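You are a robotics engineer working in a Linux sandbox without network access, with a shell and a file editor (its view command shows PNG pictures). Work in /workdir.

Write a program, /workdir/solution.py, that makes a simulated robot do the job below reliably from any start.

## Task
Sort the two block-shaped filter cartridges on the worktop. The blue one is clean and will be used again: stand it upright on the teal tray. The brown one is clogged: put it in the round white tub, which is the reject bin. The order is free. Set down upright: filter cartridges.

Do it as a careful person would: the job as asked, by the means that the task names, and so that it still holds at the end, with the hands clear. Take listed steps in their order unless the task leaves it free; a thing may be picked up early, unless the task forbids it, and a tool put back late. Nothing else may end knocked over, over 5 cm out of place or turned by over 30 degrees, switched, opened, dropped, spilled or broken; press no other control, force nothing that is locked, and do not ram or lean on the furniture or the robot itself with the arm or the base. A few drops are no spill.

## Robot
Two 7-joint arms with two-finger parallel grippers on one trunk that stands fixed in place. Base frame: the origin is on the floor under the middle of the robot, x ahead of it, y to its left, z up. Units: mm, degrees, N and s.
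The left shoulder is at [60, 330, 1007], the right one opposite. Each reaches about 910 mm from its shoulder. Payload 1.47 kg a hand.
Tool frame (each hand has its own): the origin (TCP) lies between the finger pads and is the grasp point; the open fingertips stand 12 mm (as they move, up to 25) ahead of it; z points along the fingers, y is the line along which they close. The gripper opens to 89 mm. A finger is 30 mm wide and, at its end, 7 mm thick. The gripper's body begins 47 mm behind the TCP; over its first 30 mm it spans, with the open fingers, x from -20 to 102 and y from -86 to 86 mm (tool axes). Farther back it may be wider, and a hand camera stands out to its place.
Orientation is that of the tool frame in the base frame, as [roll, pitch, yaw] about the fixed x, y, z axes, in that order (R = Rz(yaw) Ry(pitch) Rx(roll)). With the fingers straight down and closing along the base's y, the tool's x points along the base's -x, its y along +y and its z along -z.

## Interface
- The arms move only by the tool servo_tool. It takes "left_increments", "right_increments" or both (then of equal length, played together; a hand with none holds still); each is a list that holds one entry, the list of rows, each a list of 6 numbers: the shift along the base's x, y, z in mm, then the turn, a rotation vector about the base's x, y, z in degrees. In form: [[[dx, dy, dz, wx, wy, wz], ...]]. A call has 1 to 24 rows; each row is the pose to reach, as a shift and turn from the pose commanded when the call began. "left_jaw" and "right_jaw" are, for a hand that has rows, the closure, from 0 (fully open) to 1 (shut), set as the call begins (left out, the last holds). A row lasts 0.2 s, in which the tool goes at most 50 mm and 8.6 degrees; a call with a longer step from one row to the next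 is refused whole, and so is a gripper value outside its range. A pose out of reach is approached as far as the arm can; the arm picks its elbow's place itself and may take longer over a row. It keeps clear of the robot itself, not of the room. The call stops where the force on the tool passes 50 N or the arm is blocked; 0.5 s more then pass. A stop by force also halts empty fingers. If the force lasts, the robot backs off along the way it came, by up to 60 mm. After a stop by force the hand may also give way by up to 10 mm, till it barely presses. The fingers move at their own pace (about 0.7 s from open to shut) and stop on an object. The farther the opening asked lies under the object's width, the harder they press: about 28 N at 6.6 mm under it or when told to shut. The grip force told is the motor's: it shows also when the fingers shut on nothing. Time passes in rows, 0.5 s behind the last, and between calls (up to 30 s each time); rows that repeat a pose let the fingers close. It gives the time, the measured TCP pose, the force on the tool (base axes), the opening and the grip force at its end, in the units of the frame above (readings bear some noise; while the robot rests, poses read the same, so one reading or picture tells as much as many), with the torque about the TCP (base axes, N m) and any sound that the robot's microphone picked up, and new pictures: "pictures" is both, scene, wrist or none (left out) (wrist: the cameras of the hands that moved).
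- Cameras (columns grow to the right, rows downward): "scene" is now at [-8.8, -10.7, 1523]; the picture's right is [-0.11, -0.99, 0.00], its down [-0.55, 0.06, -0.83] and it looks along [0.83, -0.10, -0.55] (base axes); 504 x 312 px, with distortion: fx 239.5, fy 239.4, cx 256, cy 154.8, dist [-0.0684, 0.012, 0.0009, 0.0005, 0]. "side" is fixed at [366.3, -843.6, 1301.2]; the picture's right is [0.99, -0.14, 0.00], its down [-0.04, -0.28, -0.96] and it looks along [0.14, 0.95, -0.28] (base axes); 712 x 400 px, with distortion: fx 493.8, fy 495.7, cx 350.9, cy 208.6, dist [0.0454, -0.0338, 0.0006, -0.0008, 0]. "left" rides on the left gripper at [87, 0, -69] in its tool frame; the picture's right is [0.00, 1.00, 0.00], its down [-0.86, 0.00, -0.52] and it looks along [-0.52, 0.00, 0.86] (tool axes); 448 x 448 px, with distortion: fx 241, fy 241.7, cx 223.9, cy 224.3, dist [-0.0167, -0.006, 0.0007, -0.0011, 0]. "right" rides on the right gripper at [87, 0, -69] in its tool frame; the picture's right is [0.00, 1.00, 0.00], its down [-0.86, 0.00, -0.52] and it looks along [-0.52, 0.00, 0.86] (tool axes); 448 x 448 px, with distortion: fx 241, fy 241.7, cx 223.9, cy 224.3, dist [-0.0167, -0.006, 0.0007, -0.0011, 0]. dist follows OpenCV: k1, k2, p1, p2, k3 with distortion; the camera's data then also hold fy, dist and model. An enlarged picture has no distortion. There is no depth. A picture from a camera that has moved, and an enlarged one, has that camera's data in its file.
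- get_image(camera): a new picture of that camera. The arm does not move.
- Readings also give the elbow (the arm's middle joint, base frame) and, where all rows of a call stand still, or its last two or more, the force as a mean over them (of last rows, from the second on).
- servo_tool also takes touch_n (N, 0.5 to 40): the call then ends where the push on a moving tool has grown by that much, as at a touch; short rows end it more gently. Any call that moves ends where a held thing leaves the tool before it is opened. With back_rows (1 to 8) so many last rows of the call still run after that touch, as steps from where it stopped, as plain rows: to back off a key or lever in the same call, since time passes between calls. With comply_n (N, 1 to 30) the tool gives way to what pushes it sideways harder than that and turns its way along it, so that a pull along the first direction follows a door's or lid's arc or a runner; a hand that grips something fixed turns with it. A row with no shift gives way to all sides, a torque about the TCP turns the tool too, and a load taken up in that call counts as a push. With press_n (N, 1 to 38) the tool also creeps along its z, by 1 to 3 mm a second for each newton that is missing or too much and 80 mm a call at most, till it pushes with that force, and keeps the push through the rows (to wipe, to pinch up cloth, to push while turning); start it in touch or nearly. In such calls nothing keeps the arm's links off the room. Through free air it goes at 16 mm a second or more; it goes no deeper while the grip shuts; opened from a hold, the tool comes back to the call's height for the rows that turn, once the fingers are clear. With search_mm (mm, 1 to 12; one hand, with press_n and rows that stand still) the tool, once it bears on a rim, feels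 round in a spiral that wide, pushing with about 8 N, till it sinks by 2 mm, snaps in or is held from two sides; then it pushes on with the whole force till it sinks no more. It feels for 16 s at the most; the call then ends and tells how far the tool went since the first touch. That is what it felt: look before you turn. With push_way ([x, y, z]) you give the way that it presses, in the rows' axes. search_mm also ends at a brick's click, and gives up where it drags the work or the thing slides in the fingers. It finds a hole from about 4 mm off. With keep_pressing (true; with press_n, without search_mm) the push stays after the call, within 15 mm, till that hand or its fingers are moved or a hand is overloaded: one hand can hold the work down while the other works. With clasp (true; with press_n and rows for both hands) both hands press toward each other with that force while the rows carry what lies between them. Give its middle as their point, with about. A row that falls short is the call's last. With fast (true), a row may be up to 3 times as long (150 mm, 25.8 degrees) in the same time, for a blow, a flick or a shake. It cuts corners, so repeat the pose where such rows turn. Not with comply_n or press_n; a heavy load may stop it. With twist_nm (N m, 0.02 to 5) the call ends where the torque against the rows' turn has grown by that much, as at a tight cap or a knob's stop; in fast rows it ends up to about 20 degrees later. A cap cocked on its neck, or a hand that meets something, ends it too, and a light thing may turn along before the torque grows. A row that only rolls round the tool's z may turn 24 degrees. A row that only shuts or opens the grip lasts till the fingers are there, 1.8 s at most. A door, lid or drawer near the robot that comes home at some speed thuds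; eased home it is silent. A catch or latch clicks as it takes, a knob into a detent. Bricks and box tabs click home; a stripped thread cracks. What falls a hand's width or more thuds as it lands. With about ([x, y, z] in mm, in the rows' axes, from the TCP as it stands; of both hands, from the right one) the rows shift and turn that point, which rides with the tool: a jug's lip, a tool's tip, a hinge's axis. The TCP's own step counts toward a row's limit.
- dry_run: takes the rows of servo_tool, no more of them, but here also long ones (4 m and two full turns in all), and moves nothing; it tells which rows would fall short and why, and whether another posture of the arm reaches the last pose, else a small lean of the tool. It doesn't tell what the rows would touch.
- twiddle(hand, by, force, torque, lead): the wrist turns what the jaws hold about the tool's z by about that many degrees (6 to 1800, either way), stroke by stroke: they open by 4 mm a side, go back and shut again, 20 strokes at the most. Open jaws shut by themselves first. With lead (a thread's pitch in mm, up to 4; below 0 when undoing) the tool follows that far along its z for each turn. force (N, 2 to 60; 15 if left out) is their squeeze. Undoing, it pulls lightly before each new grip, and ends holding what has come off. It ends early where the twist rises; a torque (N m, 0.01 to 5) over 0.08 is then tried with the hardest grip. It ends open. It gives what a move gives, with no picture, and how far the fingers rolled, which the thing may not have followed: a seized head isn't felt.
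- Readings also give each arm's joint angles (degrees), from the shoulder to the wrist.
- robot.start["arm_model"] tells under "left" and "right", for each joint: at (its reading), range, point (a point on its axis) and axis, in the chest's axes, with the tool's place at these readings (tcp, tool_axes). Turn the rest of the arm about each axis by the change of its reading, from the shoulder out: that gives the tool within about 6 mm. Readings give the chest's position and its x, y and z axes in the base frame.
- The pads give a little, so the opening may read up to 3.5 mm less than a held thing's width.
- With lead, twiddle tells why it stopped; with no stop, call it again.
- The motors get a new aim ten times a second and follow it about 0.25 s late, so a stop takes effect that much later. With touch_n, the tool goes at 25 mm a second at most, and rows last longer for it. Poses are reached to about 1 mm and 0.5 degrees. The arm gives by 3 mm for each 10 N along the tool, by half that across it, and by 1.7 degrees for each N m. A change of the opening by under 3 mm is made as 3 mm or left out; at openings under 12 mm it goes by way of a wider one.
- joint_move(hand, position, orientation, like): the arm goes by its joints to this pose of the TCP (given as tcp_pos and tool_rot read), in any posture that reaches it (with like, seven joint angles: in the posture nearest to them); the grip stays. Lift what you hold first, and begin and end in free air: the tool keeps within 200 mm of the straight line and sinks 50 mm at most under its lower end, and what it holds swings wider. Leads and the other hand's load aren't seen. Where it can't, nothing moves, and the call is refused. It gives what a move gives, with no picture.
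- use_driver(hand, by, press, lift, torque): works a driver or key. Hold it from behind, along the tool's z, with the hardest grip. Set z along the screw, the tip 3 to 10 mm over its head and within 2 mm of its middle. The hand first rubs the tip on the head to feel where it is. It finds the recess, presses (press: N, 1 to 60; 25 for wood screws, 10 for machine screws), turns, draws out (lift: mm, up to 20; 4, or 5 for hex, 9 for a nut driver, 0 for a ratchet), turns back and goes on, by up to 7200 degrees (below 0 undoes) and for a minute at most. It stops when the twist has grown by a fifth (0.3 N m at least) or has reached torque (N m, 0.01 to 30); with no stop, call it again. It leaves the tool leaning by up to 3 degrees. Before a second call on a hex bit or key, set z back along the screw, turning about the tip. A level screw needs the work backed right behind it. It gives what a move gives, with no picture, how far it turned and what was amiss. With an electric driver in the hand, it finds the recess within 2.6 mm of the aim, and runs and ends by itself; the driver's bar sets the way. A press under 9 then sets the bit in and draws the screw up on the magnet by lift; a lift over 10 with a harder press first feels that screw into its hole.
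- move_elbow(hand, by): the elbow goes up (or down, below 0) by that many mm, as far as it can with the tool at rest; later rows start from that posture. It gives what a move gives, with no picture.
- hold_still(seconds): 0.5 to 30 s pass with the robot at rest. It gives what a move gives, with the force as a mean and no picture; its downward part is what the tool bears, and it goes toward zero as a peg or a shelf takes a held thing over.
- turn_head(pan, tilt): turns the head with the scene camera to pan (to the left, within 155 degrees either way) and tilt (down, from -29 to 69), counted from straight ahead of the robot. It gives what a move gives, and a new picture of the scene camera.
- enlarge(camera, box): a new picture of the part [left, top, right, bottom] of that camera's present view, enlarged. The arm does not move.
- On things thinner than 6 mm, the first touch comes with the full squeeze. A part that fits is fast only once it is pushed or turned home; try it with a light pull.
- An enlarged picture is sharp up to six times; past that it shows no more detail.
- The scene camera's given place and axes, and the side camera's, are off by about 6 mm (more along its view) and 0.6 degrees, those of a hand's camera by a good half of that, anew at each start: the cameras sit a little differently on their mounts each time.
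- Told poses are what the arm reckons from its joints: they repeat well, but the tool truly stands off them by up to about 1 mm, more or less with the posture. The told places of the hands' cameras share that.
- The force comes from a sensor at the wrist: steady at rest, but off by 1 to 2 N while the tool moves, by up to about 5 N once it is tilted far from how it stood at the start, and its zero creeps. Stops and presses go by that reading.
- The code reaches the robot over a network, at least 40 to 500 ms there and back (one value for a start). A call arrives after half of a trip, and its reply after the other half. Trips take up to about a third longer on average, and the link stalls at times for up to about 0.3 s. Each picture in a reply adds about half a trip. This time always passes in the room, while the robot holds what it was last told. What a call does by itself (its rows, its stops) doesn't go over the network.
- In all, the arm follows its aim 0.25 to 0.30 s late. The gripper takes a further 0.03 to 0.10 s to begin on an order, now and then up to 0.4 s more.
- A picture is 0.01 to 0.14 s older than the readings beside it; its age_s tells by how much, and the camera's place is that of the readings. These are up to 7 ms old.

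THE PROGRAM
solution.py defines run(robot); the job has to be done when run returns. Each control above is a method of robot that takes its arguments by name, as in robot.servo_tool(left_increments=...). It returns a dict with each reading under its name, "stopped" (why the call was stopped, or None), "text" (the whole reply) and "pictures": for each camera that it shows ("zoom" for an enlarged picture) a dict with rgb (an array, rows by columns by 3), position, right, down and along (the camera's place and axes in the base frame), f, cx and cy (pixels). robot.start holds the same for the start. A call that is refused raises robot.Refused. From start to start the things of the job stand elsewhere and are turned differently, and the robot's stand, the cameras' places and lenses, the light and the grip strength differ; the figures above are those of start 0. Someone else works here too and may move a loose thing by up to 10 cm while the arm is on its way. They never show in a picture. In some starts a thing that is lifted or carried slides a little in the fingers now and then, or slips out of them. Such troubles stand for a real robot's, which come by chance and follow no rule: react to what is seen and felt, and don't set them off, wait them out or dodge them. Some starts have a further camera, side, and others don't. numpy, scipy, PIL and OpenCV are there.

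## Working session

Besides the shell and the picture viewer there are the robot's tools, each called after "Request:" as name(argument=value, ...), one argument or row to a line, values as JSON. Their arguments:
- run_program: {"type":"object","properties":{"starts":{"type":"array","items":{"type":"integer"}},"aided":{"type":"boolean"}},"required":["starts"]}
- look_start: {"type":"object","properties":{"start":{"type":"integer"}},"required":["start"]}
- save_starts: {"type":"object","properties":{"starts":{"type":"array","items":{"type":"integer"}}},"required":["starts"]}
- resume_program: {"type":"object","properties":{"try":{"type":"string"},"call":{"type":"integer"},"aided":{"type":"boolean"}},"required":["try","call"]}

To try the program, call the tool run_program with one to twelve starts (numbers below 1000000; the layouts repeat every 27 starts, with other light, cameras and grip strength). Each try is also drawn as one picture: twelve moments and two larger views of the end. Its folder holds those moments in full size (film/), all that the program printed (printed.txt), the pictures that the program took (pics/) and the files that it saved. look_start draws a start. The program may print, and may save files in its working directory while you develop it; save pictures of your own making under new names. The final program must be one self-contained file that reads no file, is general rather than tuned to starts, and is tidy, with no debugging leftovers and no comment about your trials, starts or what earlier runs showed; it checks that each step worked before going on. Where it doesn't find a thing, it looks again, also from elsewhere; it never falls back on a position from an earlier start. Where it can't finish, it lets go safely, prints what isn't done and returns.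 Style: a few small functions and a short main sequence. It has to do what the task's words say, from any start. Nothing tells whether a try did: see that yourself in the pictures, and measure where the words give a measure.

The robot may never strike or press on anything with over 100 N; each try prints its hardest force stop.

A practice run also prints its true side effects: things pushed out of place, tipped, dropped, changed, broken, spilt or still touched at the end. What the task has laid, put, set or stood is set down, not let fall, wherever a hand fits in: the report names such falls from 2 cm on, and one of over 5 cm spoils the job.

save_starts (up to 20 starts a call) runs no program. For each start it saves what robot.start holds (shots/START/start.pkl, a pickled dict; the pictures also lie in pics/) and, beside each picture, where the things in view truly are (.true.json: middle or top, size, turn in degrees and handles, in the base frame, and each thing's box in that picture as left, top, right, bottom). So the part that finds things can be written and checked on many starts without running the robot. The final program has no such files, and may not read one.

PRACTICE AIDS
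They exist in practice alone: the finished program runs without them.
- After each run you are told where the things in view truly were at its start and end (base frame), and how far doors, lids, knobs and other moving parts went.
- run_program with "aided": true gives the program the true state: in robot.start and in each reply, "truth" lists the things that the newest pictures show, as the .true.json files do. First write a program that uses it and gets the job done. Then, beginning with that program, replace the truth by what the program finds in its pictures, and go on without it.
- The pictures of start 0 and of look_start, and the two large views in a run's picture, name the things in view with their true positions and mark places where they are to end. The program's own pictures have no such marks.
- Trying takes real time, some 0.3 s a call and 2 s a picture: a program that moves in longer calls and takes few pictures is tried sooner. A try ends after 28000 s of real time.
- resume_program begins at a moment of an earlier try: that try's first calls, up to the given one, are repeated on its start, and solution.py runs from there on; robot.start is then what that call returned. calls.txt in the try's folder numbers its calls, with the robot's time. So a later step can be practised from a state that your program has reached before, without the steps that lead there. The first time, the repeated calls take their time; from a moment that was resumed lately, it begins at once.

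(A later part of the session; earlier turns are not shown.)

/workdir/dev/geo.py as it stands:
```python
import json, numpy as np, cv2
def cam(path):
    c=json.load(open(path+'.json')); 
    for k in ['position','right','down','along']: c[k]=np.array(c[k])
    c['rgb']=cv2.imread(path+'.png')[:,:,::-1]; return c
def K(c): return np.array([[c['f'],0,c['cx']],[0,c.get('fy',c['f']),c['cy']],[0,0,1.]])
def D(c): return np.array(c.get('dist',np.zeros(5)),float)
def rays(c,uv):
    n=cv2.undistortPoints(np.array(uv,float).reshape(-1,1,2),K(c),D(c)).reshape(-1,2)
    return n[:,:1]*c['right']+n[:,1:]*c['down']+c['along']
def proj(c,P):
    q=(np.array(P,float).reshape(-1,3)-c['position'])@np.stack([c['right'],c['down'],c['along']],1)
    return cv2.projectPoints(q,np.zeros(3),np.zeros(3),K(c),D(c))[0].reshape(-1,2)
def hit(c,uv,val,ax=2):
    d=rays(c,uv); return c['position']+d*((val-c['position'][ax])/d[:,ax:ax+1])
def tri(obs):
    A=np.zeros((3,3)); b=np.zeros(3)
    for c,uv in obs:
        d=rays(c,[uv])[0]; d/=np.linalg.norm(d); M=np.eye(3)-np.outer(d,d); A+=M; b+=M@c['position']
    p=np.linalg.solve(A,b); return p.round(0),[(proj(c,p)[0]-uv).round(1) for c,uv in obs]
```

```bash
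cd /workdir/dev; cat > col.py <<'E'
from geo import *
import pickle,glob,itertools
def truth(s):
    T={}
    for f in glob.glob(f'../shots/{s}/pics/*.true.json'):
        for t in json.load(open(f))['things']: T[t['name']]=t
    return T
def corners(t):
    a=np.radians(t['yaw']); R=np.array([[np.cos(a),-np.sin(a),0],[np.sin(a),np.cos(a),0],[0,0,1]])
    return np.array(list(itertools.product([-.5,.5],repeat=3)))*t['size']@R.T+t['centre']
if __name__=='__main__':
  for s in range(0,40,2):
    d=pickle.load(open(f'../shots/{s}/start.pkl','rb')); T=truth(s)
    for cn in ['scene','left']:
        c=d['pictures'][cn]; im=cv2.GaussianBlur(c['rgb'].astype(np.float32),(0,0),1)
        v=im.mean(2); sel=(v>np.percentile(v,60))&(im.max(2)<245)&(im.max(2)-im.min(2)<.3*v)
        wb=np.median(im[sel]/v[sel][:,None],0)
        im=im/wb; hsv=cv2.cvtColor(im/255,cv2.COLOR_RGB2HSV)
        o=f'{s} {cn} wb {wb.round(2)} '
        for n in ['filter cartridge','clogged filter cartridge','meal tray','top']:
            m=np.zeros(v.shape,np.uint8)
            C=corners(T[n]) if n!='top' else corners(dict(T['filter cartridge'],size=[200,200,0],centre=np.array(T['filter cartridge']['centre'])-[0,0,50]))
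            cv2.fillConvexPoly(m,cv2.convexHull(proj(c,C).astype(np.int32)),1); m=cv2.erode(m,np.ones((5,5)))>0
            if m.sum()>10: h=np.median(hsv[m],0); o+=f'| {n[:4]} {h[0]:.0f} {h[1]:.2f} {h[2]:.2f} '
        print(o)
E
python3 col.py
```

```text
0 scene wb [0.97 1.02 1.01] | filt 217 0.51 0.38 | clog 24 0.52 0.35 | meal 182 0.59 0.39 | top 22 0.20 0.28 
0 left wb [0.91 1.01 1.08] | filt 217 0.61 0.35 | clog 24 0.50 0.35 | meal 182 0.60 0.42 | top 24 0.22 0.27 
2 scene wb [0.98 1.   1.01] | filt 217 0.66 0.38 | clog 23 0.51 0.28 | meal 182 0.61 0.36 | top 23 0.17 0.24 
2 left wb [0.99 1.   1.01] | filt 217 0.68 0.30 | clog 24 0.54 0.21 | meal 181 0.63 0.32 | top 25 0.17 0.18 
4 scene wb [0.97 0.99 1.04] | filt 217 0.65 0.46 | clog 24 0.50 0.38 | meal 182 0.56 0.35 | top 216 0.14 0.24 
4 left wb [0.99 1.01 1.  ] | filt 218 0.63 0.53 | clog 23 0.45 0.31 | meal 182 0.54 0.42 | top 19 0.14 0.31 
6 scene wb [0.95 1.   1.05] | filt 217 0.66 0.43 | clog 23 0.52 0.31 | meal 182 0.57 0.38 | top 24 0.16 0.24 
6 left wb [0.94 1.   1.06] | filt 217 0.65 0.48 | clog 24 0.51 0.34 | meal 182 0.57 0.43 | top 25 0.15 0.28 
8 scene wb [0.97 1.01 1.02] | filt 217 0.62 0.41 | clog 24 0.53 0.25 | meal 180 0.55 0.36 | top 21 0.16 0.26 
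8 left wb [1.   1.01 0.99] | filt 217 0.64 0.32 | clog 24 0.56 0.20 | meal 180 0.50 0.26 | top 22 0.17 0.21 
10 scene wb [1. 1. 1.] | filt 217 0.65 0.43 | clog 24 0.52 0.31 | meal 181 0.58 0.39 | top 216 0.14 0.28 
10 left wb [1.04 0.99 0.96] | filt 218 0.65 0.48 | clog 24 0.45 0.30 | meal 183 0.57 0.46 | top 24 0.15 0.32 
12 scene wb [0.98 1.   1.02] | filt 217 0.66 0.41 | clog 24 0.51 0.32 | meal 182 0.58 0.37 | top 24 0.15 0.21 
12 left wb [0.98 1.   1.02] | filt 217 0.65 0.37 | clog 24 0.48 0.31 | meal 182 0.57 0.41 | top 20 0.15 0.23 
14 scene wb [0.98 1.01 1.01] | filt 217 0.66 0.38 | clog 24 0.51 0.32 | meal 181 0.59 0.36 | top 20 0.15 0.22 
14 left wb [0.99 1.01 0.99] | filt 217 0.65 0.49 | clog 24 0.48 0.37 | meal 182 0.53 0.49 | top 22 0.15 0.30 
16 scene wb [0.98 0.99 1.03] | filt 217 0.65 0.54 | clog 23 0.53 0.25 | meal 182 0.57 0.38 | top 19 0.15 0.29 
16 left wb [1.03 1.   0.97] | filt 217 0.62 0.52 | clog 24 0.57 0.23 | meal 182 0.54 0.42 | top 24 0.17 0.34 
18 scene wb [1.02 1.01 0.97] | filt 217 0.64 0.39 | clog 24 0.53 0.31 | meal 180 0.50 0.40 | top 22 0.19 0.20 
18 left wb [1.   1.02 0.98] | filt 217 0.64 0.39 | clog 25 0.50 0.33 | meal 181 0.49 0.44 | top 22 0.15 0.24 
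20 scene wb [0.99 1.   1.01] | filt 217 0.65 0.43 | clog 24 0.52 0.38 | meal 181 0.60 0.39 | top 22 0.17 0.26 
20 left wb [1.01 0.99 1.  ] | filt 217 0.65 0.47 | clog 24 0.50 0.36 | meal 182 0.58 0.41 | top 22 0.15 0.28 
22 scene wb [0.99 1.   1.02] | filt 217 0.63 0.41 | clog 23 0.48 0.25 | meal 181 0.55 0.30 | top 24 0.19 0.27 
22 left wb [0.98 1.   1.02] | filt 217 0.62 0.47 | clog 24 0.49 0.30 | meal 181 0.47 0.36 | top 22 0.17 0.32 
24 scene wb [0.98 1.   1.02] | filt 217 0.65 0.42 | clog 23 0.49 0.33 | meal 185 0.54 0.42 | top 185 0.14 0.26 
24 left wb [1. 1. 1.] | filt 217 0.65 0.45 | clog 23 0.51 0.29 | meal 189 0.45 0.36 | top 193 0.15 0.30 
26 scene wb [1.   1.01 0.99] | filt 217 0.64 0.49 | clog 24 0.52 0.40 | meal 181 0.47 0.51 | top 23 0.14 0.31 
26 left wb [0.92 1.02 1.07] | filt 217 0.64 0.42 | clog 24 0.50 0.34 | meal 181 0.59 0.45 | top 25 0.14 0.27 
28 scene wb [0.99 1.   1.  ] | filt 217 0.62 0.36 | clog 24 0.51 0.35 | meal 182 0.56 0.38 | top 21 0.16 0.23 
28 left wb [1.03 1.   0.97] | filt 217 0.61 0.44 | clog 24 0.50 0.40 | meal 182 0.52 0.44 | top 20 0.16 0.29 
30 scene wb [0.99 1.01 1.01] | filt 217 0.64 0.49 | clog 24 0.52 0.24 | meal 183 0.56 0.46 | top 19 0.15 0.29 
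30 left wb [0.97 1.01 1.02] | filt 218 0.61 0.51 | clog 24 0.52 0.27 | meal 184 0.52 0.54 | top 22 0.14 0.31 
32 scene wb [0.98 1.01 1.01] | filt 217 0.65 0.49 | clog 24 0.55 0.22 | meal 181 0.59 0.35 | top 190 0.15 0.28 
32 left wb [1.   1.   0.99] | filt 217 0.64 0.42 | clog 24 0.56 0.18 | meal 181 0.61 0.31 | top 202 0.15 0.29 
34 scene wb [0.99 1.01 1.  ] | filt 217 0.66 0.37 | clog 24 0.51 0.31 | meal 182 0.59 0.37 | top 216 0.16 0.22 
34 left wb [0.97 1.01 1.03] | filt 217 0.66 0.38 | clog 24 0.48 0.29 | meal 182 0.59 0.37 | top 21 0.14 0.24 
36 scene wb [1.04 1.   0.96] | filt 217 0.65 0.39 | clog 24 0.54 0.28 | meal 186 0.49 0.35 | top 21 0.17 0.24 
36 left wb [1.03 1.   0.97] | filt 217 0.63 0.36 | clog 24 0.52 0.28 | meal 185 0.55 0.35 | top 26 0.14 0.25 
38 scene wb [1.01 1.   0.99] | filt 217 0.65 0.53 | clog 24 0.50 0.43 | meal 181 0.53 0.45 | top 20 0.16 0.28 
38 left wb [1.   1.01 0.99] | filt 217 0.65 0.45 | clog 24 0.50 0.36 | meal 182 0.50 0.46 | top 23 0.16 0.27 
```

```bash
cd /workdir/dev; cat > p1_head.py <<'E'
"""Sort two filter cartridges: the blue one onto the teal tray, the brown one into the white tub.

The left arm does the work. A pose is [x, y, z, heading, tilt]: the fingers lean from straight down
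by the tilt toward the heading and close along a level line, with the hand camera on the upper side.
"""
from collections import namedtuple
from itertools import product

import cv2
import numpy as np
from scipy.optimize import least_squares
from scipy.spatial.transform import Rotation

# The workplace, in mm.
WORKTOP, FLOOR, RIM = 910, 917, 1050  # heights of the worktop, the tray's and tub's floor, the tub's rim
TUB_RADIUS, TUB_FOOT_RADIUS = 112, 96
CARTRIDGE = np.array([84., 34., 100.])  # width, thickness, height
CORNERS = np.array(list(product((-.5, .5), repeat=3))) * CARTRIDGE
RESTS = {"upright": np.eye(3),
         "on edge": np.array([[0., 0, 1], [0, 1, 0], [-1, 0, 0]]),
         "flat": np.array([[0., 0, 1], [1, 0, 0], [0, 1, 0]])}
HUES = {"blue": (204, 240, .38), "brown": (8, 40, .33), "tray": (160, 200, .25)}  # from, to, saturation
GRID = np.stack(np.meshgrid(np.arange(200, 1060, 2.), np.arange(-600, 760, 2.), indexing="ij"), -1)

Cartridge = namedtuple("Cartridge", "centre axes rest")

E
cat > p2_vision.py <<'E'

# ---------------------------------------------------------------- seeing

def project(cam, points):
    """Pixels of points in the base frame; those outside the lens's field land off the picture."""
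    offset = points - cam["position"]
    depth = np.maximum(offset @ cam["along"], 1)
    u, v = offset @ cam["right"] / depth, offset @ cam["down"] / depth
    k1, k2, p1, p2, _ = cam["dist"]
    r2 = np.minimum(u * u + v * v, 2.5)
    scale = 1 + k1 * r2 + k2 * r2 * r2
    bent = np.stack([u * scale + 2 * p1 * u * v + p2 * (r2 + 2 * u * u),
                     v * scale + 2 * p2 * u * v + p1 * (r2 + 2 * v * v)], -1)
    return bent * [cam["f"], cam["fy"]] + [cam["cx"], cam["cy"]]


def from_above(cam, image, height):
    """The image laid on the level plane at this height, one value for each point of GRID."""
    pixels = project(cam, np.dstack([GRID, np.full(GRID.shape[:2], height)])).astype(np.float32)
    return cv2.remap(image, pixels, None, cv2.INTER_LINEAR)


def colour_mask(cam, name):
    rgb = cv2.GaussianBlur(cam["rgb"].astype(np.float32), (0, 0), .8) + 1
    grey = rgb.mean(2)
    white = (grey > np.percentile(grey, 40)) & (rgb.max(2) < 245) & (np.ptp(rgb, axis=2) < .3 * grey)
    if white.sum() > 500:
        rgb /= np.median(rgb[white] / grey[white, None], 0)
    hue, saturation, value = cv2.split(cv2.cvtColor(rgb, cv2.COLOR_RGB2HSV))
    low, high, least = HUES[name]
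    mask = (hue > low) & (hue < high) & (saturation > least) & (value > 22)
    return cv2.morphologyEx(mask.astype(np.uint8), cv2.MORPH_OPEN, np.ones((3, 3), np.uint8))


def blobs(mask, least):
    """Outlines of the mask's patches, the largest first."""
    outlines = cv2.findContours(mask, cv2.RETR_EXTERNAL, cv2.CHAIN_APPROX_NONE)[0]
    return [o[:, 0] for o in sorted(outlines, key=cv2.contourArea, reverse=True) if cv2.contourArea(o) > least]


def resting(x, y, floor, yaw, rest):
    c, s = np.cos(np.radians(yaw)), np.sin(np.radians(yaw))
    axes = np.array([[c, -s, 0], [s, c, 0], [0, 0, 1]]) @ RESTS[rest]
    return Cartridge(np.array([x, y, floor + np.abs(axes[2]) @ CARTRIDGE / 2]), axes, rest)


def corners(cartridge):
    return cartridge.centre + CORNERS @ cartridge.axes.T


def fit_cartridge(cam, outline):
    """The resting cartridge whose silhouette matches the outline best, and its relative misfit."""
    angles = np.radians(np.arange(0, 360, 10))
    ways = np.stack([np.cos(angles), np.sin(angles)])
    extent = (outline @ ways).max(0) + .5
    u, v = (outline.mean(0) - [cam["cx"], cam["cy"]]) / cam["f"]
    ray = cam["along"] + u * cam["right"] + v * cam["down"]
    x, y, _ = cam["position"] + ray * (WORKTOP + 50 - cam["position"][2]) / min(ray[2], -.01)
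    if not (230 < x < 1000 and -550 < y < 650):
        return np.inf, None

    def misfit(q, rest):
        pixels = project(cam, corners(resting(*q[:4], rest)))
        return np.r_[(pixels @ ways).max(0) - extent - q[4], (q[2] - WORKTOP - 2) / 2, q[4] * 3]

    fits = [(least_squares(misfit, [x, y, WORKTOP, yaw, 0], loss="soft_l1", max_nfev=25, args=(rest,)), rest)
            for rest in RESTS for yaw in (0, 45, 90, 135)]
    best, rest = min(fits, key=lambda fit: fit[0].cost)
    return np.sqrt(np.mean(best.fun ** 2)) / np.sqrt(cv2.contourArea(outline)), resting(*best.x[:4], rest)


def find_cartridge(cam, name):
    fits = [fit_cartridge(cam, outline) for outline in blobs(colour_mask(cam, name), 80)[:4]]
    return min(fits, key=lambda fit: fit[0], default=(np.inf, None))


def find_tray(cam):
    """The outline of as much of the tray as shows, in the base frame."""
    patches = blobs(from_above(cam, colour_mask(cam, "tray"), FLOOR + 10), 400)
    if not patches:
        return None
    columns, rows = np.vstack(patches).T
    return cv2.convexHull(GRID[rows, columns].astype(np.float32))


def circle_evidence(cam, height, radius, near_half=False):
    """For each point of GRID, how much of a circle about it shows as an edge that is brighter inside."""
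    light = np.log(cv2.GaussianBlur(cam["rgb"].astype(np.float32).mean(2), (0, 0), .7) + 10)
    plane = cv2.GaussianBlur(from_above(cam, light, height), (0, 0), 1.2)
    inside = cv2.erode(from_above(cam, np.ones(light.shape, np.uint8), height), np.ones((13, 13), np.uint8))
    slope = np.stack(np.gradient(plane), -1) * inside[..., None]
    slope /= np.linalg.norm(slope, axis=2, keepdims=True) + .03
    angles = np.radians(np.arange(0, 360, 4))
    total = np.zeros(plane.shape, np.float32)
    for way in np.stack([np.cos(angles), np.sin(angles)], 1):
        edge = np.maximum(-slope @ way.astype(np.float32), 0) ** 3
        total += np.roll(edge, tuple(np.round(-way * radius / 2).astype(int)), (0, 1))
    return total / len(angles)


def find_tub(cam):
    rim = circle_evidence(cam, RIM, TUB_RADIUS)
    foot = circle_evidence(cam, WORKTOP, TUB_FOOT_RADIUS)
    evidence = cv2.GaussianBlur(rim + cv2.dilate(foot, np.ones((5, 5), np.uint8)), (0, 0), 1)
    best = np.unravel_index(evidence.argmax(), evidence.shape)
    return evidence[best], GRID[best], rim[best], foot[best]

E
cat > tv.py <<'E'
import pickle,time,sys
exec(open('p1_head.py').read()+open('p2_vision.py').read())
from col import truth
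N={'blue':'filter cartridge','brown':'clogged filter cartridge'}
for s in range(0,40,int(sys.argv[1])):
    d=pickle.load(open(f'../shots/{s}/start.pkl','rb')); T=truth(s)
    for cn in ['scene','left']:
        c=d['pictures'][cn]; o=f'{s:2d} {cn:5s}'; t0=time.time()
        for n in N:
            m,b=find_cartridge(c,n); t=T[N[n]]
            if b is None: o+=f'| {n} none'; continue
            yaw=np.degrees(np.arctan2(b.axes[0,1],-b.axes[1,1]))
            o+=f'| {n} {m:.3f} {b.rest[:2]} {(b.centre-t["centre"]).round().astype(int)} {(yaw-t["yaw"]+90)%180-90:.0f}'
        e,p,a,b=find_tub(c); o+=f'| tub {e:.2f} {a:.2f} {b:.2f} {(p-T["plastic tub"]["centre"][:2]).astype(int)}'
        h=find_tray(c); o+=f'| tray {cv2.pointPolygonTest(h,tuple(T["meal tray"]["centre"][:2]),True):.0f} {cv2.contourArea(h)/123000:.2f}' if h is not None else '| no tray'
        print(o,f'{time.time()-t0:.1f}s')
E
python3 tv.py 1
```

```text
 0 scene| blue 0.242 up [32 27  1] -26| brown 0.024 fl [ 31  30 -31] 59| tub 0.39 0.16 0.21 [-2 13]| tray 152 1.03 0.7s
 0 left | blue 0.099 up [12  4 -2] 11| brown 0.021 up [-3  1  0] -2| tub 0.39 0.20 0.17 [-10   3]| tray 148 0.98 0.7s
 1 scene| blue 0.022 on [10 13 -7] -2| brown 0.020 up [3 6 1] -3| tub 0.42 0.15 0.25 [ 0 12]| tray 146 0.93 0.7s
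 1 left | blue 0.019 up [ 2 -6  1] 1| brown 0.018 up [ 3 -6  0] -0| tub 0.36 0.06 0.29 [ 0 -8]| tray 147 1.05 0.7s
 2 scene| blue 0.025 up [1 8 1] -3| brown 0.022 up [2 5 2] 2| tub 0.30 0.12 0.12 [-2 13]| tray 154 1.05 0.7s
 2 left | blue 0.021 fl [ 33   8 -31] 78| brown 0.018 up [-5 -1  1] 1| tub 0.27 0.07 0.19 [  36 -683]| tray 151 1.00 0.7s
 3 scene| blue 0.027 up [ 7 -5  1] -1| brown 0.030 up [ 8 -9  1] 1| tub 0.36 0.12 0.22 [ 8 -4]| tray 146 1.05 0.7s
 3 left | blue 0.024 up [-6 -1  1] 0| brown 0.018 up [-8 -5  1] 0| tub 0.46 0.19 0.27 [-10  -2]| tray 130 0.84 0.7s
 4 scene| blue 0.019 up [4 5 2] -1| brown 0.015 up [5 2 2] -1| tub 0.33 0.16 0.13 [ 4 11]| tray 116 0.90 0.6s
 4 left | blue 0.016 up [0 2 1] -2| brown 0.033 up [-3  1  1] 1| tub 0.40 0.21 0.16 [-6 -1]| tray 154 1.02 0.8s
 5 scene| blue 0.018 up [-1  9  1] -2| brown 0.016 up [ 0 10  2] -1| tub 0.38 0.13 0.23 [ 1 16]| tray 154 0.99 0.6s
 5 left | blue 0.018 up [2 5 1] -1| brown 0.015 up [1 6 1] 2| tub 0.54 0.21 0.33 [-3  8]| tray 147 0.97 0.7s
 6 scene| blue 0.025 up [ 2 -1  1] 0| brown 0.022 up [2 1 1] -3| tub 0.43 0.15 0.27 [-4  1]| tray 150 1.00 0.7s
 6 left | blue 0.017 up [-7 -2  0] -1| brown 0.024 up [-7  0  0] -1| tub 0.41 0.15 0.23 [-14  -1]| tray 47 0.50 0.7s
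 7 scene| blue 0.013 up [ 5 -8  2] -1| brown 0.018 up [ 4 -8  1] -1| tub 0.46 0.17 0.27 [ 5 -7]| tray 143 1.06 0.6s
 7 left | blue 0.015 up [ 0 -1  1] 0| brown 0.024 up [ 1 -1  0] 0| tub 0.50 0.23 0.28 [-3 -1]| tray 82 0.70 0.8s
 8 scene| blue 0.021 up [ 7 -5  1] -1| brown 0.021 up [ 9 -6  2] 2| tub 0.33 0.09 0.19 [9 1]| tray 138 1.02 0.7s
 8 left | blue 0.025 up [-6 -6  0] -1| brown 0.018 up [-9 -1  1] 1| tub 0.33 0.06 0.25 [-15  -3]| tray 142 0.99 0.7s
 9 scene| blue 0.014 up [-18  -5   1] -1| brown 0.012 up [-17  -4   1] 0| tub 0.44 0.15 0.27 [-24  -3]| tray 142 1.04 0.6s
 9 left | blue 0.018 up [-4  4  1] -1| brown 0.016 up [-4  4  1] -1| tub 0.50 0.18 0.33 [-6  3]| tray 154 0.96 0.7s
10 scene| blue 0.016 up [-6  5  2] -2| brown 0.020 up [-6  7  1] -1| tub 0.40 0.20 0.15 [-3  9]| tray 148 1.05 0.6s
10 left | blue 0.013 up [-2 -1  0] -0| brown 0.034 up [ 2  0 -9] -1| tub 0.33 0.20 0.13 [-1  1]| tray -77 0.32 0.7s
11 scene| blue 0.020 up [9 9 1] -4| brown 0.014 up [5 4 2] -0| tub 0.36 0.13 0.18 [ 8 15]| tray 155 1.08 0.6s
11 left | blue 0.020 up [-1 -2  1] -1| brown 0.027 up [-1  1 -1] -0| tub 0.46 0.17 0.28 [-6 -7]| tray 59 0.63 0.7s
12 scene| blue 0.014 up [-4 13  1] 2| brown 0.014 up [-3 12  1] 1| tub 0.55 0.22 0.29 [-1 17]| tray 141 1.03 0.6s
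12 left | blue 0.017 up [-6  1 -1] -0| brown 0.023 up [-4  3 -1] 2| tub 0.59 0.31 0.24 [-13   1]| tray -29 0.40 0.7s
13 scene| blue 0.020 on [ 5 10 -6] -3| brown 0.019 up [-5  3  1] -1| tub 0.45 0.17 0.25 [-10   3]| tray 152 1.02 0.7s
13 left | blue 0.147 up [-11 -14  -2] 29| brown 0.018 on [15 -2 -7] 2| tub 0.35 0.13 0.17 [10  3]| tray 45 0.60 0.7s
14 scene| blue 0.012 up [21 21  2] -2| brown 0.028 on [23 17 -6] 1| tub 0.37 0.12 0.22 [26 10]| tray 145 1.09 0.6s
14 left | blue 0.008 up [-1  6  1] -0| brown 0.013 up [-2  0  1] 1| tub 0.41 0.11 0.27 [ 0 -2]| tray 74 0.63 0.7s
15 scene| blue 0.018 up [-1  6  1] -1| brown 0.022 on [ 6  7 -7] -0| tub 0.48 0.20 0.27 [-1  9]| tray 152 0.99 0.6s
15 left | blue 0.015 up [-4  0  1] -0| brown 0.016 up [-4 -3  1] 0| tub 0.49 0.19 0.27 [-5  3]| tray 136 0.78 0.7s
16 scene| blue 0.019 up [2 7 1] -1| brown 0.022 up [1 9 2] -1| tub 0.26 0.01 0.24 [  94 -309]| tray 138 0.85 0.6s
16 left | blue 0.018 up [ 0 -6  1] -2| brown 0.024 up [-3 -4  1] 1| tub 0.29 0.16 0.12 [ 2 -1]| tray 150 0.99 0.7s
17 scene| blue 0.017 up [-1 -4  1] -2| brown 0.024 up [-3 -5  1] -1| tub 0.47 0.23 0.24 [-3 -3]| tray 151 1.06 0.7s
17 left | blue 0.019 up [ 5 -1  1] -0| brown 0.046 up [ 6 -5  1] -4| tub 0.39 0.13 0.26 [ 7 -7]| tray 150 1.04 0.7s
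18 scene| blue 0.024 on [ 2  1 -7] 1| brown 0.016 up [-5 -6  2] -0| tub 0.53 0.23 0.29 [-11  -7]| tray 151 1.03 0.6s
18 left | blue 0.021 on [ 5  7 -8] 0| brown 0.024 up [-1  1  1] -3| tub 0.49 0.21 0.28 [-5  1]| tray 111 0.81 0.7s
19 scene| blue 0.020 up [4 4 2] -0| brown 0.026 on [11  6 -6] -2| tub 0.41 0.16 0.23 [2 8]| tray 126 0.83 0.6s
19 left | blue 0.019 up [-4 -9  1] 2| brown 0.023 up [-4 -4  1] 0| tub 0.52 0.23 0.25 [-10  -6]| tray 91 0.61 0.8s
20 scene| blue 0.018 up [ 9 -3  1] -3| brown 0.022 up [ 9 -3  1] 1| tub 0.49 0.22 0.26 [ 9 -1]| tray 146 1.06 0.7s
20 left | blue 0.015 up [3 1 0] -1| brown 0.016 up [ 3  0 -1] 0| tub 0.41 0.20 0.22 [-1  1]| tray 86 0.71 0.7s
21 scene| blue 0.012 up [12  2  2] -8| brown 0.023 up [ 5 -1  1] -1| tub 0.38 0.13 0.20 [ 2 -8]| tray 151 1.05 0.7s
21 left | blue 0.092 up [-5  0  1] -6| brown 0.018 up [-3 -3  1] -1| tub 0.39 0.15 0.21 [0 0]| tray 148 0.91 0.7s
22 scene| blue 0.028 up [3 9 1] -3| brown 0.055 on [ 8 12 -7] 5| tub 0.27 0.09 0.18 [110  76]| tray 155 1.03 0.7s
22 left | blue 0.029 up [ 2 -1 -2] -2| brown 0.020 on [ 8  0 -8] 1| tub 0.37 0.13 0.21 [-2  4]| tray 154 1.01 0.8s
23 scene| blue 0.023 on [15 -9 -7] -1| brown 0.019 up [  6 -15   2] -1| tub 0.50 0.18 0.31 [  3 -15]| tray 139 1.05 0.7s
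23 left | blue 0.021 up [-2  0  1] 1| brown 0.026 on [ 8 -2 -8] 4| tub 0.51 0.21 0.32 [-5 -3]| tray 152 0.99 0.8s
24 scene| blue 0.013 up [-2  5  2] -1| brown 0.023 up [-4  3  2] 1| tub 0.33 0.14 0.19 [ 37 223]| tray 149 0.99 0.7s
24 left | blue 0.015 up [-4 -4  0] -0| brown 0.023 up [-5  0  1] 1| tub 0.36 0.11 0.24 [-11  -1]| tray 153 0.96 0.8s
25 scene| blue 0.019 up [  1 -13   2] -0| brown 0.032 up [-1 -9  1] 2| tub 0.39 0.12 0.24 [ -2 -10]| tray 90 0.73 0.7s
25 left | blue none| brown none| tub 0.26 0.20 0.06 [6 6]| tray -46 0.38 0.6s
26 scene| blue 0.012 up [19 11  2] 1| brown 0.027 up [16 10  1] -1| tub 0.51 0.23 0.24 [24 13]| tray 136 0.91 0.7s
26 left | blue 0.019 up [-3 -5  0] -0| brown 0.022 up [-1  3  0] -0| tub 0.63 0.37 0.27 [-6  1]| tray 58 0.69 0.7s
27 scene| blue 0.273 up [38 19  2] 89| brown 0.019 up [4 2 2] -8| tub 0.36 0.15 0.18 [4 9]| tray 144 1.09 0.7s
27 left | blue 0.105 up [14  5 -4] 11| brown 0.021 up [-3  3  0] -2| tub 0.40 0.19 0.18 [-12   1]| tray 149 0.93 0.7s
28 scene| blue 0.024 on [17 11 -6] -3| brown 0.020 up [7 1 2] -3| tub 0.33 0.08 0.23 [6 6]| tray 150 1.02 0.7s
28 left | blue 0.020 on [ 5  3 -7] -4| brown 0.018 up [-4 -2  1] -1| tub 0.34 0.13 0.21 [-4 -6]| tray 154 1.04 0.7s
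29 scene| blue 0.026 up [-7 -3  1] -2| brown 0.025 up [-5 -2  1] 1| tub 0.41 0.20 0.21 [-6 -1]| tray 147 0.99 0.7s
29 left | blue 0.022 up [-3  0  0] -1| brown 0.019 up [-1  2  0] -0| tub 0.25 0.14 0.11 [-6  1]| tray 112 0.77 0.7s
30 scene| blue 0.028 up [10  3  1] -2| brown 0.017 up [13  6  2] 1| tub 0.33 0.11 0.20 [12 10]| tray 144 1.08 0.7s
30 left | blue 0.019 up [-1  3  0] 0| brown 0.018 up [-2  3  1] 1| tub 0.45 0.17 0.26 [-2  6]| tray 51 0.65 0.8s
31 scene| blue 0.033 up [-3 -5  1] 3| brown 0.026 up [ 0 -2  1] -1| tub 0.37 0.19 0.17 [-8 -3]| tray 93 0.72 0.7s
31 left | blue 0.051 on [ 2 -1 -8] 4| brown 0.033 on [ 4 -4 -7] -2| tub 0.22 0.03 0.17 [ -90 -299]| tray 76 0.63 0.7s
32 scene| blue 0.016 up [4 3 1] -2| brown 0.016 up [5 3 2] 0| tub 0.46 0.17 0.27 [7 6]| tray 152 0.96 0.6s
32 left | blue 0.020 up [  0 -10   1] -1| brown 0.029 up [ -4 -14   1] 3| tub 0.51 0.22 0.27 [ -9 -10]| tray 149 0.97 0.7s
33 scene| blue 0.022 up [12 13  1] 4| brown 0.016 up [12 13  2] -1| tub 0.41 0.13 0.25 [14 19]| tray 142 0.98 0.6s
33 left | blue 0.022 up [-7 -1  1] -0| brown 0.021 up [-7  3  1] -2| tub 0.48 0.18 0.27 [-14   3]| tray 147 0.95 0.7s
34 scene| blue 0.016 up [-17  -2   2] 1| brown 0.019 up [-14   0   1] 0| tub 0.46 0.17 0.28 [-13   5]| tray 155 1.07 0.6s
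34 left | blue 0.013 up [-1 -9  1] -0| brown 0.024 up [-1 -8  0] 0| tub 0.50 0.21 0.29 [-5 -9]| tray 83 0.63 0.7s
35 scene| blue 0.021 up [ 2 15  1] -1| brown 0.021 up [-1 14  1] 2| tub 0.43 0.17 0.24 [ 5 21]| tray 153 1.01 0.7s
35 left | blue 0.021 up [-8  0  1] -1| brown 0.021 up [-6  1  1] -1| tub 0.40 0.09 0.29 [-7 -3]| tray 152 1.07 0.7s
36 scene| blue 0.012 up [-8  2  2] -0| brown 0.015 up [-9  0  2] 0| tub 0.41 0.15 0.23 [-12   5]| tray 148 1.06 0.6s
36 left | blue 0.023 up [1 0 0] -1| brown 0.017 up [2 0 1] -1| tub 0.38 0.09 0.28 [ 0 -5]| tray 148 0.99 0.7s
37 scene| blue 0.023 up [0 6 2] -0| brown 0.021 up [2 6 1] -1| tub 0.47 0.26 0.21 [-5  3]| tray 140 0.97 0.6s
37 left | blue 0.024 up [-7  3  1] -1| brown 0.021 up [-4  1  0] -1| tub 0.49 0.33 0.16 [-13   1]| tray 54 0.59 0.7s
38 scene| blue 0.023 fl [ 45  23 -31] 57| brown 0.017 up [10  0  2] 1| tub 0.42 0.18 0.21 [10  5]| tray 151 1.07 0.7s
38 left | blue 0.022 up [-7 -5  1] -1| brown 0.021 up [-4 -2  1] -0| tub 0.41 0.12 0.28 [-14  -9]| tray 87 0.73 0.7s
39 scene| blue 0.015 up [4 0 2] 1| brown 0.020 up [ 1 -3  2] -0| tub 0.44 0.16 0.24 [-1 -5]| tray 149 1.07 0.6s
39 left | blue 0.014 up [-2 -3  0] -0| brown 0.023 up [-2 -1  1] 1| tub 0.55 0.28 0.28 [-5 -3]| tray -10 0.46 0.7s
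```

```bash
cd /workdir/dev; cat > tubr.py <<'E'
import pickle
exec(open('p1_head.py').read()+open('p2_vision.py').read())
from col import truth
from scipy.ndimage import map_coordinates
acc={}
for s in range(40):
    d=pickle.load(open(f'../shots/{s}/start.pkl','rb')); T=truth(s); c0=np.array(T['plastic tub']['centre'][:2])
    for cn in ['left','scene','side']:
        c=d['pictures'][cn]; L=np.log(c['rgb'].mean(2)+10)
        v=c['position'][:2]-c0; a0=np.arctan2(v[1],v[0])
        a,r=np.meshgrid(a0+np.radians(np.arange(-180,180,2)),np.arange(60,150,.5))
        for z in (910,1050):
            uv=project(c,np.dstack([c0[0]+r*np.cos(a),c0[1]+r*np.sin(a),0*r+z]))
            im=map_coordinates(L,[uv[...,1],uv[...,0]],order=1,mode='nearest'); acc.setdefault((cn,z),[]).append(im-np.median(im[:40]))
rows=[]
for cn in ['left','scene','side']:
    ims=[]
    for z in (910,1050):
        m=np.median(acc[cn,z],0); im=cv2.cvtColor(cv2.resize(np.clip(150+m*120,0,255).astype(np.uint8),(540,180)),cv2.COLOR_GRAY2BGR)
        for r in range(70,150,10): cv2.line(im,(0,(r-60)*2),(25,(r-60)*2),(0,0,255)); cv2.line(im,(260,(r-60)*2),(280,(r-60)*2),(0,0,255)); cv2.putText(im,str(r),(26,(r-60)*2+4),0,.35,(0,0,255))
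        ims.append(im)
    rows.append(np.hstack(ims))
cv2.imwrite('a.png',np.vstack(rows))
E
python3 tubr.py
```

```text
(no output)
```

View /workdir/dev/a.png

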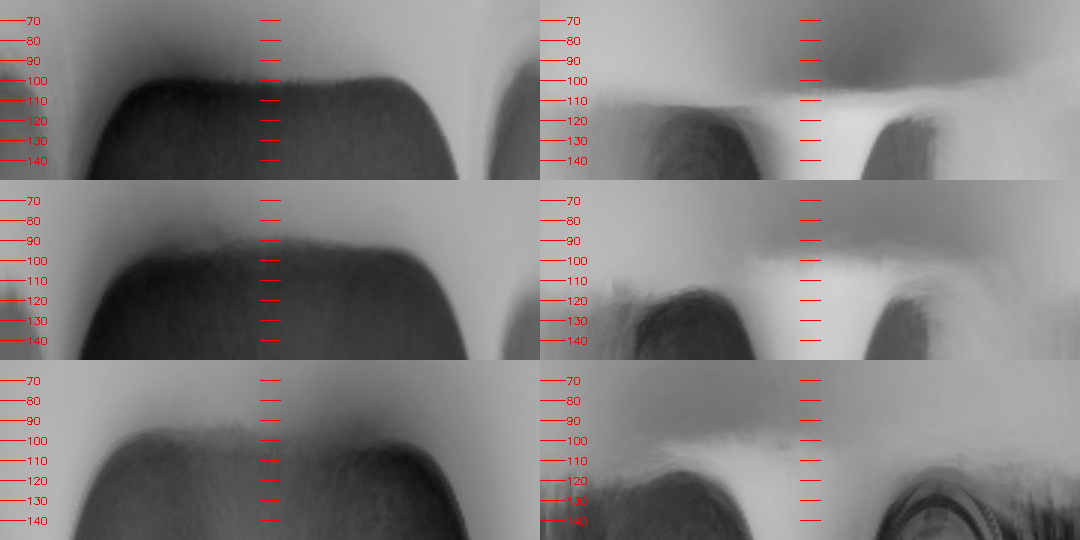

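```bash
cd /workdir/dev; python3 - <<'E'
s=open('p2_vision.py').read()
s=s.replace('''+ [cam["cx"], cam["cy"]]


def from_above''','''+ [cam["cx"] - .5, cam["cy"] - .5]


def from_above''')
a=s.index('def circle_evidence')
s=s[:a]+'''def circle_evidence(cam, height, radius, bright_inside=True):
    """For each point of GRID, the share of a level circle about it that shows as an edge."""
    light = np.log(cv2.GaussianBlur(cam["rgb"].astype(np.float32).mean(2), (0, 0), .7) + 10)
    plane = cv2.GaussianBlur(from_above(cam, light, height), (0, 0), 1)
    seen = cv2.erode(from_above(cam, np.ones(light.shape, np.uint8), height), np.ones((13, 13), np.uint8))
    slope = np.stack(np.gradient(plane), -1) * seen[..., None] * (-1. if bright_inside else 1.)
    slope /= np.linalg.norm(slope, axis=2, keepdims=True) + .015
    angles = np.radians(np.arange(0, 360, 4))
    total = np.zeros(plane.shape)
    for way in np.stack([np.cos(angles), np.sin(angles)], 1):
        edge = np.maximum(slope @ way, 0) ** 2
        total += np.roll(edge ** 4, tuple(np.round(-way * radius / 2).astype(int)), (0, 1))
    return total / len(angles)


def find_tub(cam):
    rim = circle_evidence(cam, RIM, TUB_OUTER) + circle_evidence(cam, RIM, TUB_INNER, False)
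    foot = circle_evidence(cam, WORKTOP, TUB_FOOT)
    evidence = cv2.GaussianBlur(rim + cv2.dilate(foot, np.ones((5, 5), np.uint8)), (0, 0), 1)
    best = np.unravel_index(evidence.argmax(), evidence.shape)
    e2=evidence.copy(); e2[np.linalg.norm(GRID-GRID[best],axis=2)<40]=0
    return evidence[best], GRID[best], e2.max(), foot[best]

'''
open('p2_vision.py','w').write(s)
s=open('p1_head.py').read().replace('TUB_RADIUS, TUB_FOOT_RADIUS = 112, 96','TUB_OUTER, TUB_INNER, TUB_FOOT = 113, 103, 97  # radii')
open('p1_head.py','w').write(s)
E
cat > tt.py <<'E'
import pickle,time,sys
exec(open('p1_head.py').read()+open('p2_vision.py').read())
from col import truth
for s in range(0,40):
    d=pickle.load(open(f'../shots/{s}/start.pkl','rb')); T=truth(s); o=f'{s:2d}'
    for cn in ['scene','left']:
        c=d['pictures'][cn]
        e,p,a,b=find_tub(c); o+=f'| {e:.2f} {a:.2f} {str((p-T["plastic tub"]["centre"][:2]).astype(int)):10s}'
    print(o,end='\n' if s%2 else '   ')
E
time python3 tt.py
```

```text
 0| 0.34 0.20 [-6  7]   | 0.43 0.17 [-6  5]       1| 0.45 0.18 [-2  6]   | 0.40 0.16 [ 6 -6]   
 2| 0.29 0.16 [0 9]     | 0.29 0.21 [-8 -1]       3| 0.34 0.17 [  8 -10] | 0.50 0.20 [-8 -2]   
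 4| 0.32 0.18 [4 5]     | 0.47 0.18 [ 4 -1]       5| 0.36 0.19 [ 1 12]   | 0.55 0.19 [1 8]     
 6| 0.40 0.21 [-6 -1]   | 0.46 0.14 [-10  -1]     7| 0.46 0.21 [  3 -11] | 0.55 0.16 [3 1]     
 8| 0.30 0.16 [ 9 -5]   | 0.39 0.20 [-13   1]     9| 0.43 0.21 [-24  -7] | 0.50 0.17 [-2  5]   
10| 0.40 0.17 [-7  1]   | 0.34 0.17 [1 1]        11| 0.36 0.16 [8 3]     | 0.48 0.15 [-2 -3]   
12| 0.59 0.23 [-5 13]   | 0.66 0.16 [-9  3]      13| 0.43 0.19 [-10  -1] | 0.35 0.15 [12 -1]   
14| 0.33 0.16 [24  8]   | 0.45 0.18 [6 2]        15| 0.47 0.18 [-5  3]   | 0.52 0.14 [-1  1]   
16| 0.24 0.21 [4 9]     | 0.33 0.14 [ 4 -3]      17| 0.46 0.16 [-5 -5]   | 0.36 0.13 [ 9 -3]   
18| 0.53 0.20 [-11  -9] | 0.55 0.18 [-1  1]      19| 0.39 0.26 [0 2]     | 0.56 0.15 [-4 -4]   
20| 0.45 0.23 [ 5 -5]   | 0.46 0.15 [5 1]        21| 0.37 0.21 [ 4 -8]   | 0.42 0.19 [ 2 -2]   
22| 0.24 0.21 [ 188 -496]| 0.36 0.16 [0 2]        23| 0.48 0.21 [  3 -17] | 0.56 0.17 [-5  1]   
24| 0.29 0.20 [-5  3]   | 0.41 0.20 [-5 -1]      25| 0.37 0.20 [ -2 -14] | 0.20 0.18 [-14   6] 
26| 0.50 0.18 [18  9]   | 0.68 0.13 [-4  3]      27| 0.32 0.15 [4 5]     | 0.44 0.17 [-8  3]   
28| 0.31 0.16 [4 0]     | 0.36 0.21 [-2 -4]      29| 0.40 0.22 [-10  -5] | 0.32 0.14 [-4  1]   
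30| 0.29 0.23 [14  6]   | 0.50 0.16 [0 4]        31| 0.34 0.16 [-10  -7] | 0.18 0.16 [  56 -207]
32| 0.45 0.16 [3 0]     | 0.48 0.16 [ -5 -10]    33| 0.31 0.15 [12 15]   | 0.50 0.20 [-10   5] 
34| 0.45 0.14 [-15   1] | 0.54 0.15 [ 1 -9]      35| 0.38 0.18 [-1 13]   | 0.42 0.17 [-5  3]   
36| 0.39 0.27 [-12   1] | 0.36 0.16 [2 1]        37| 0.42 0.16 [-7  1]   | 0.54 0.14 [-7  3]   
38| 0.40 0.19 [ 8 -1]   | 0.41 0.19 [-10  -5]    39| 0.42 0.13 [ 3 -5]   | 0.65 0.16 [-1 -1]   
real	1m8.326s
user	1m5.658s
sys	0m3.166s
```

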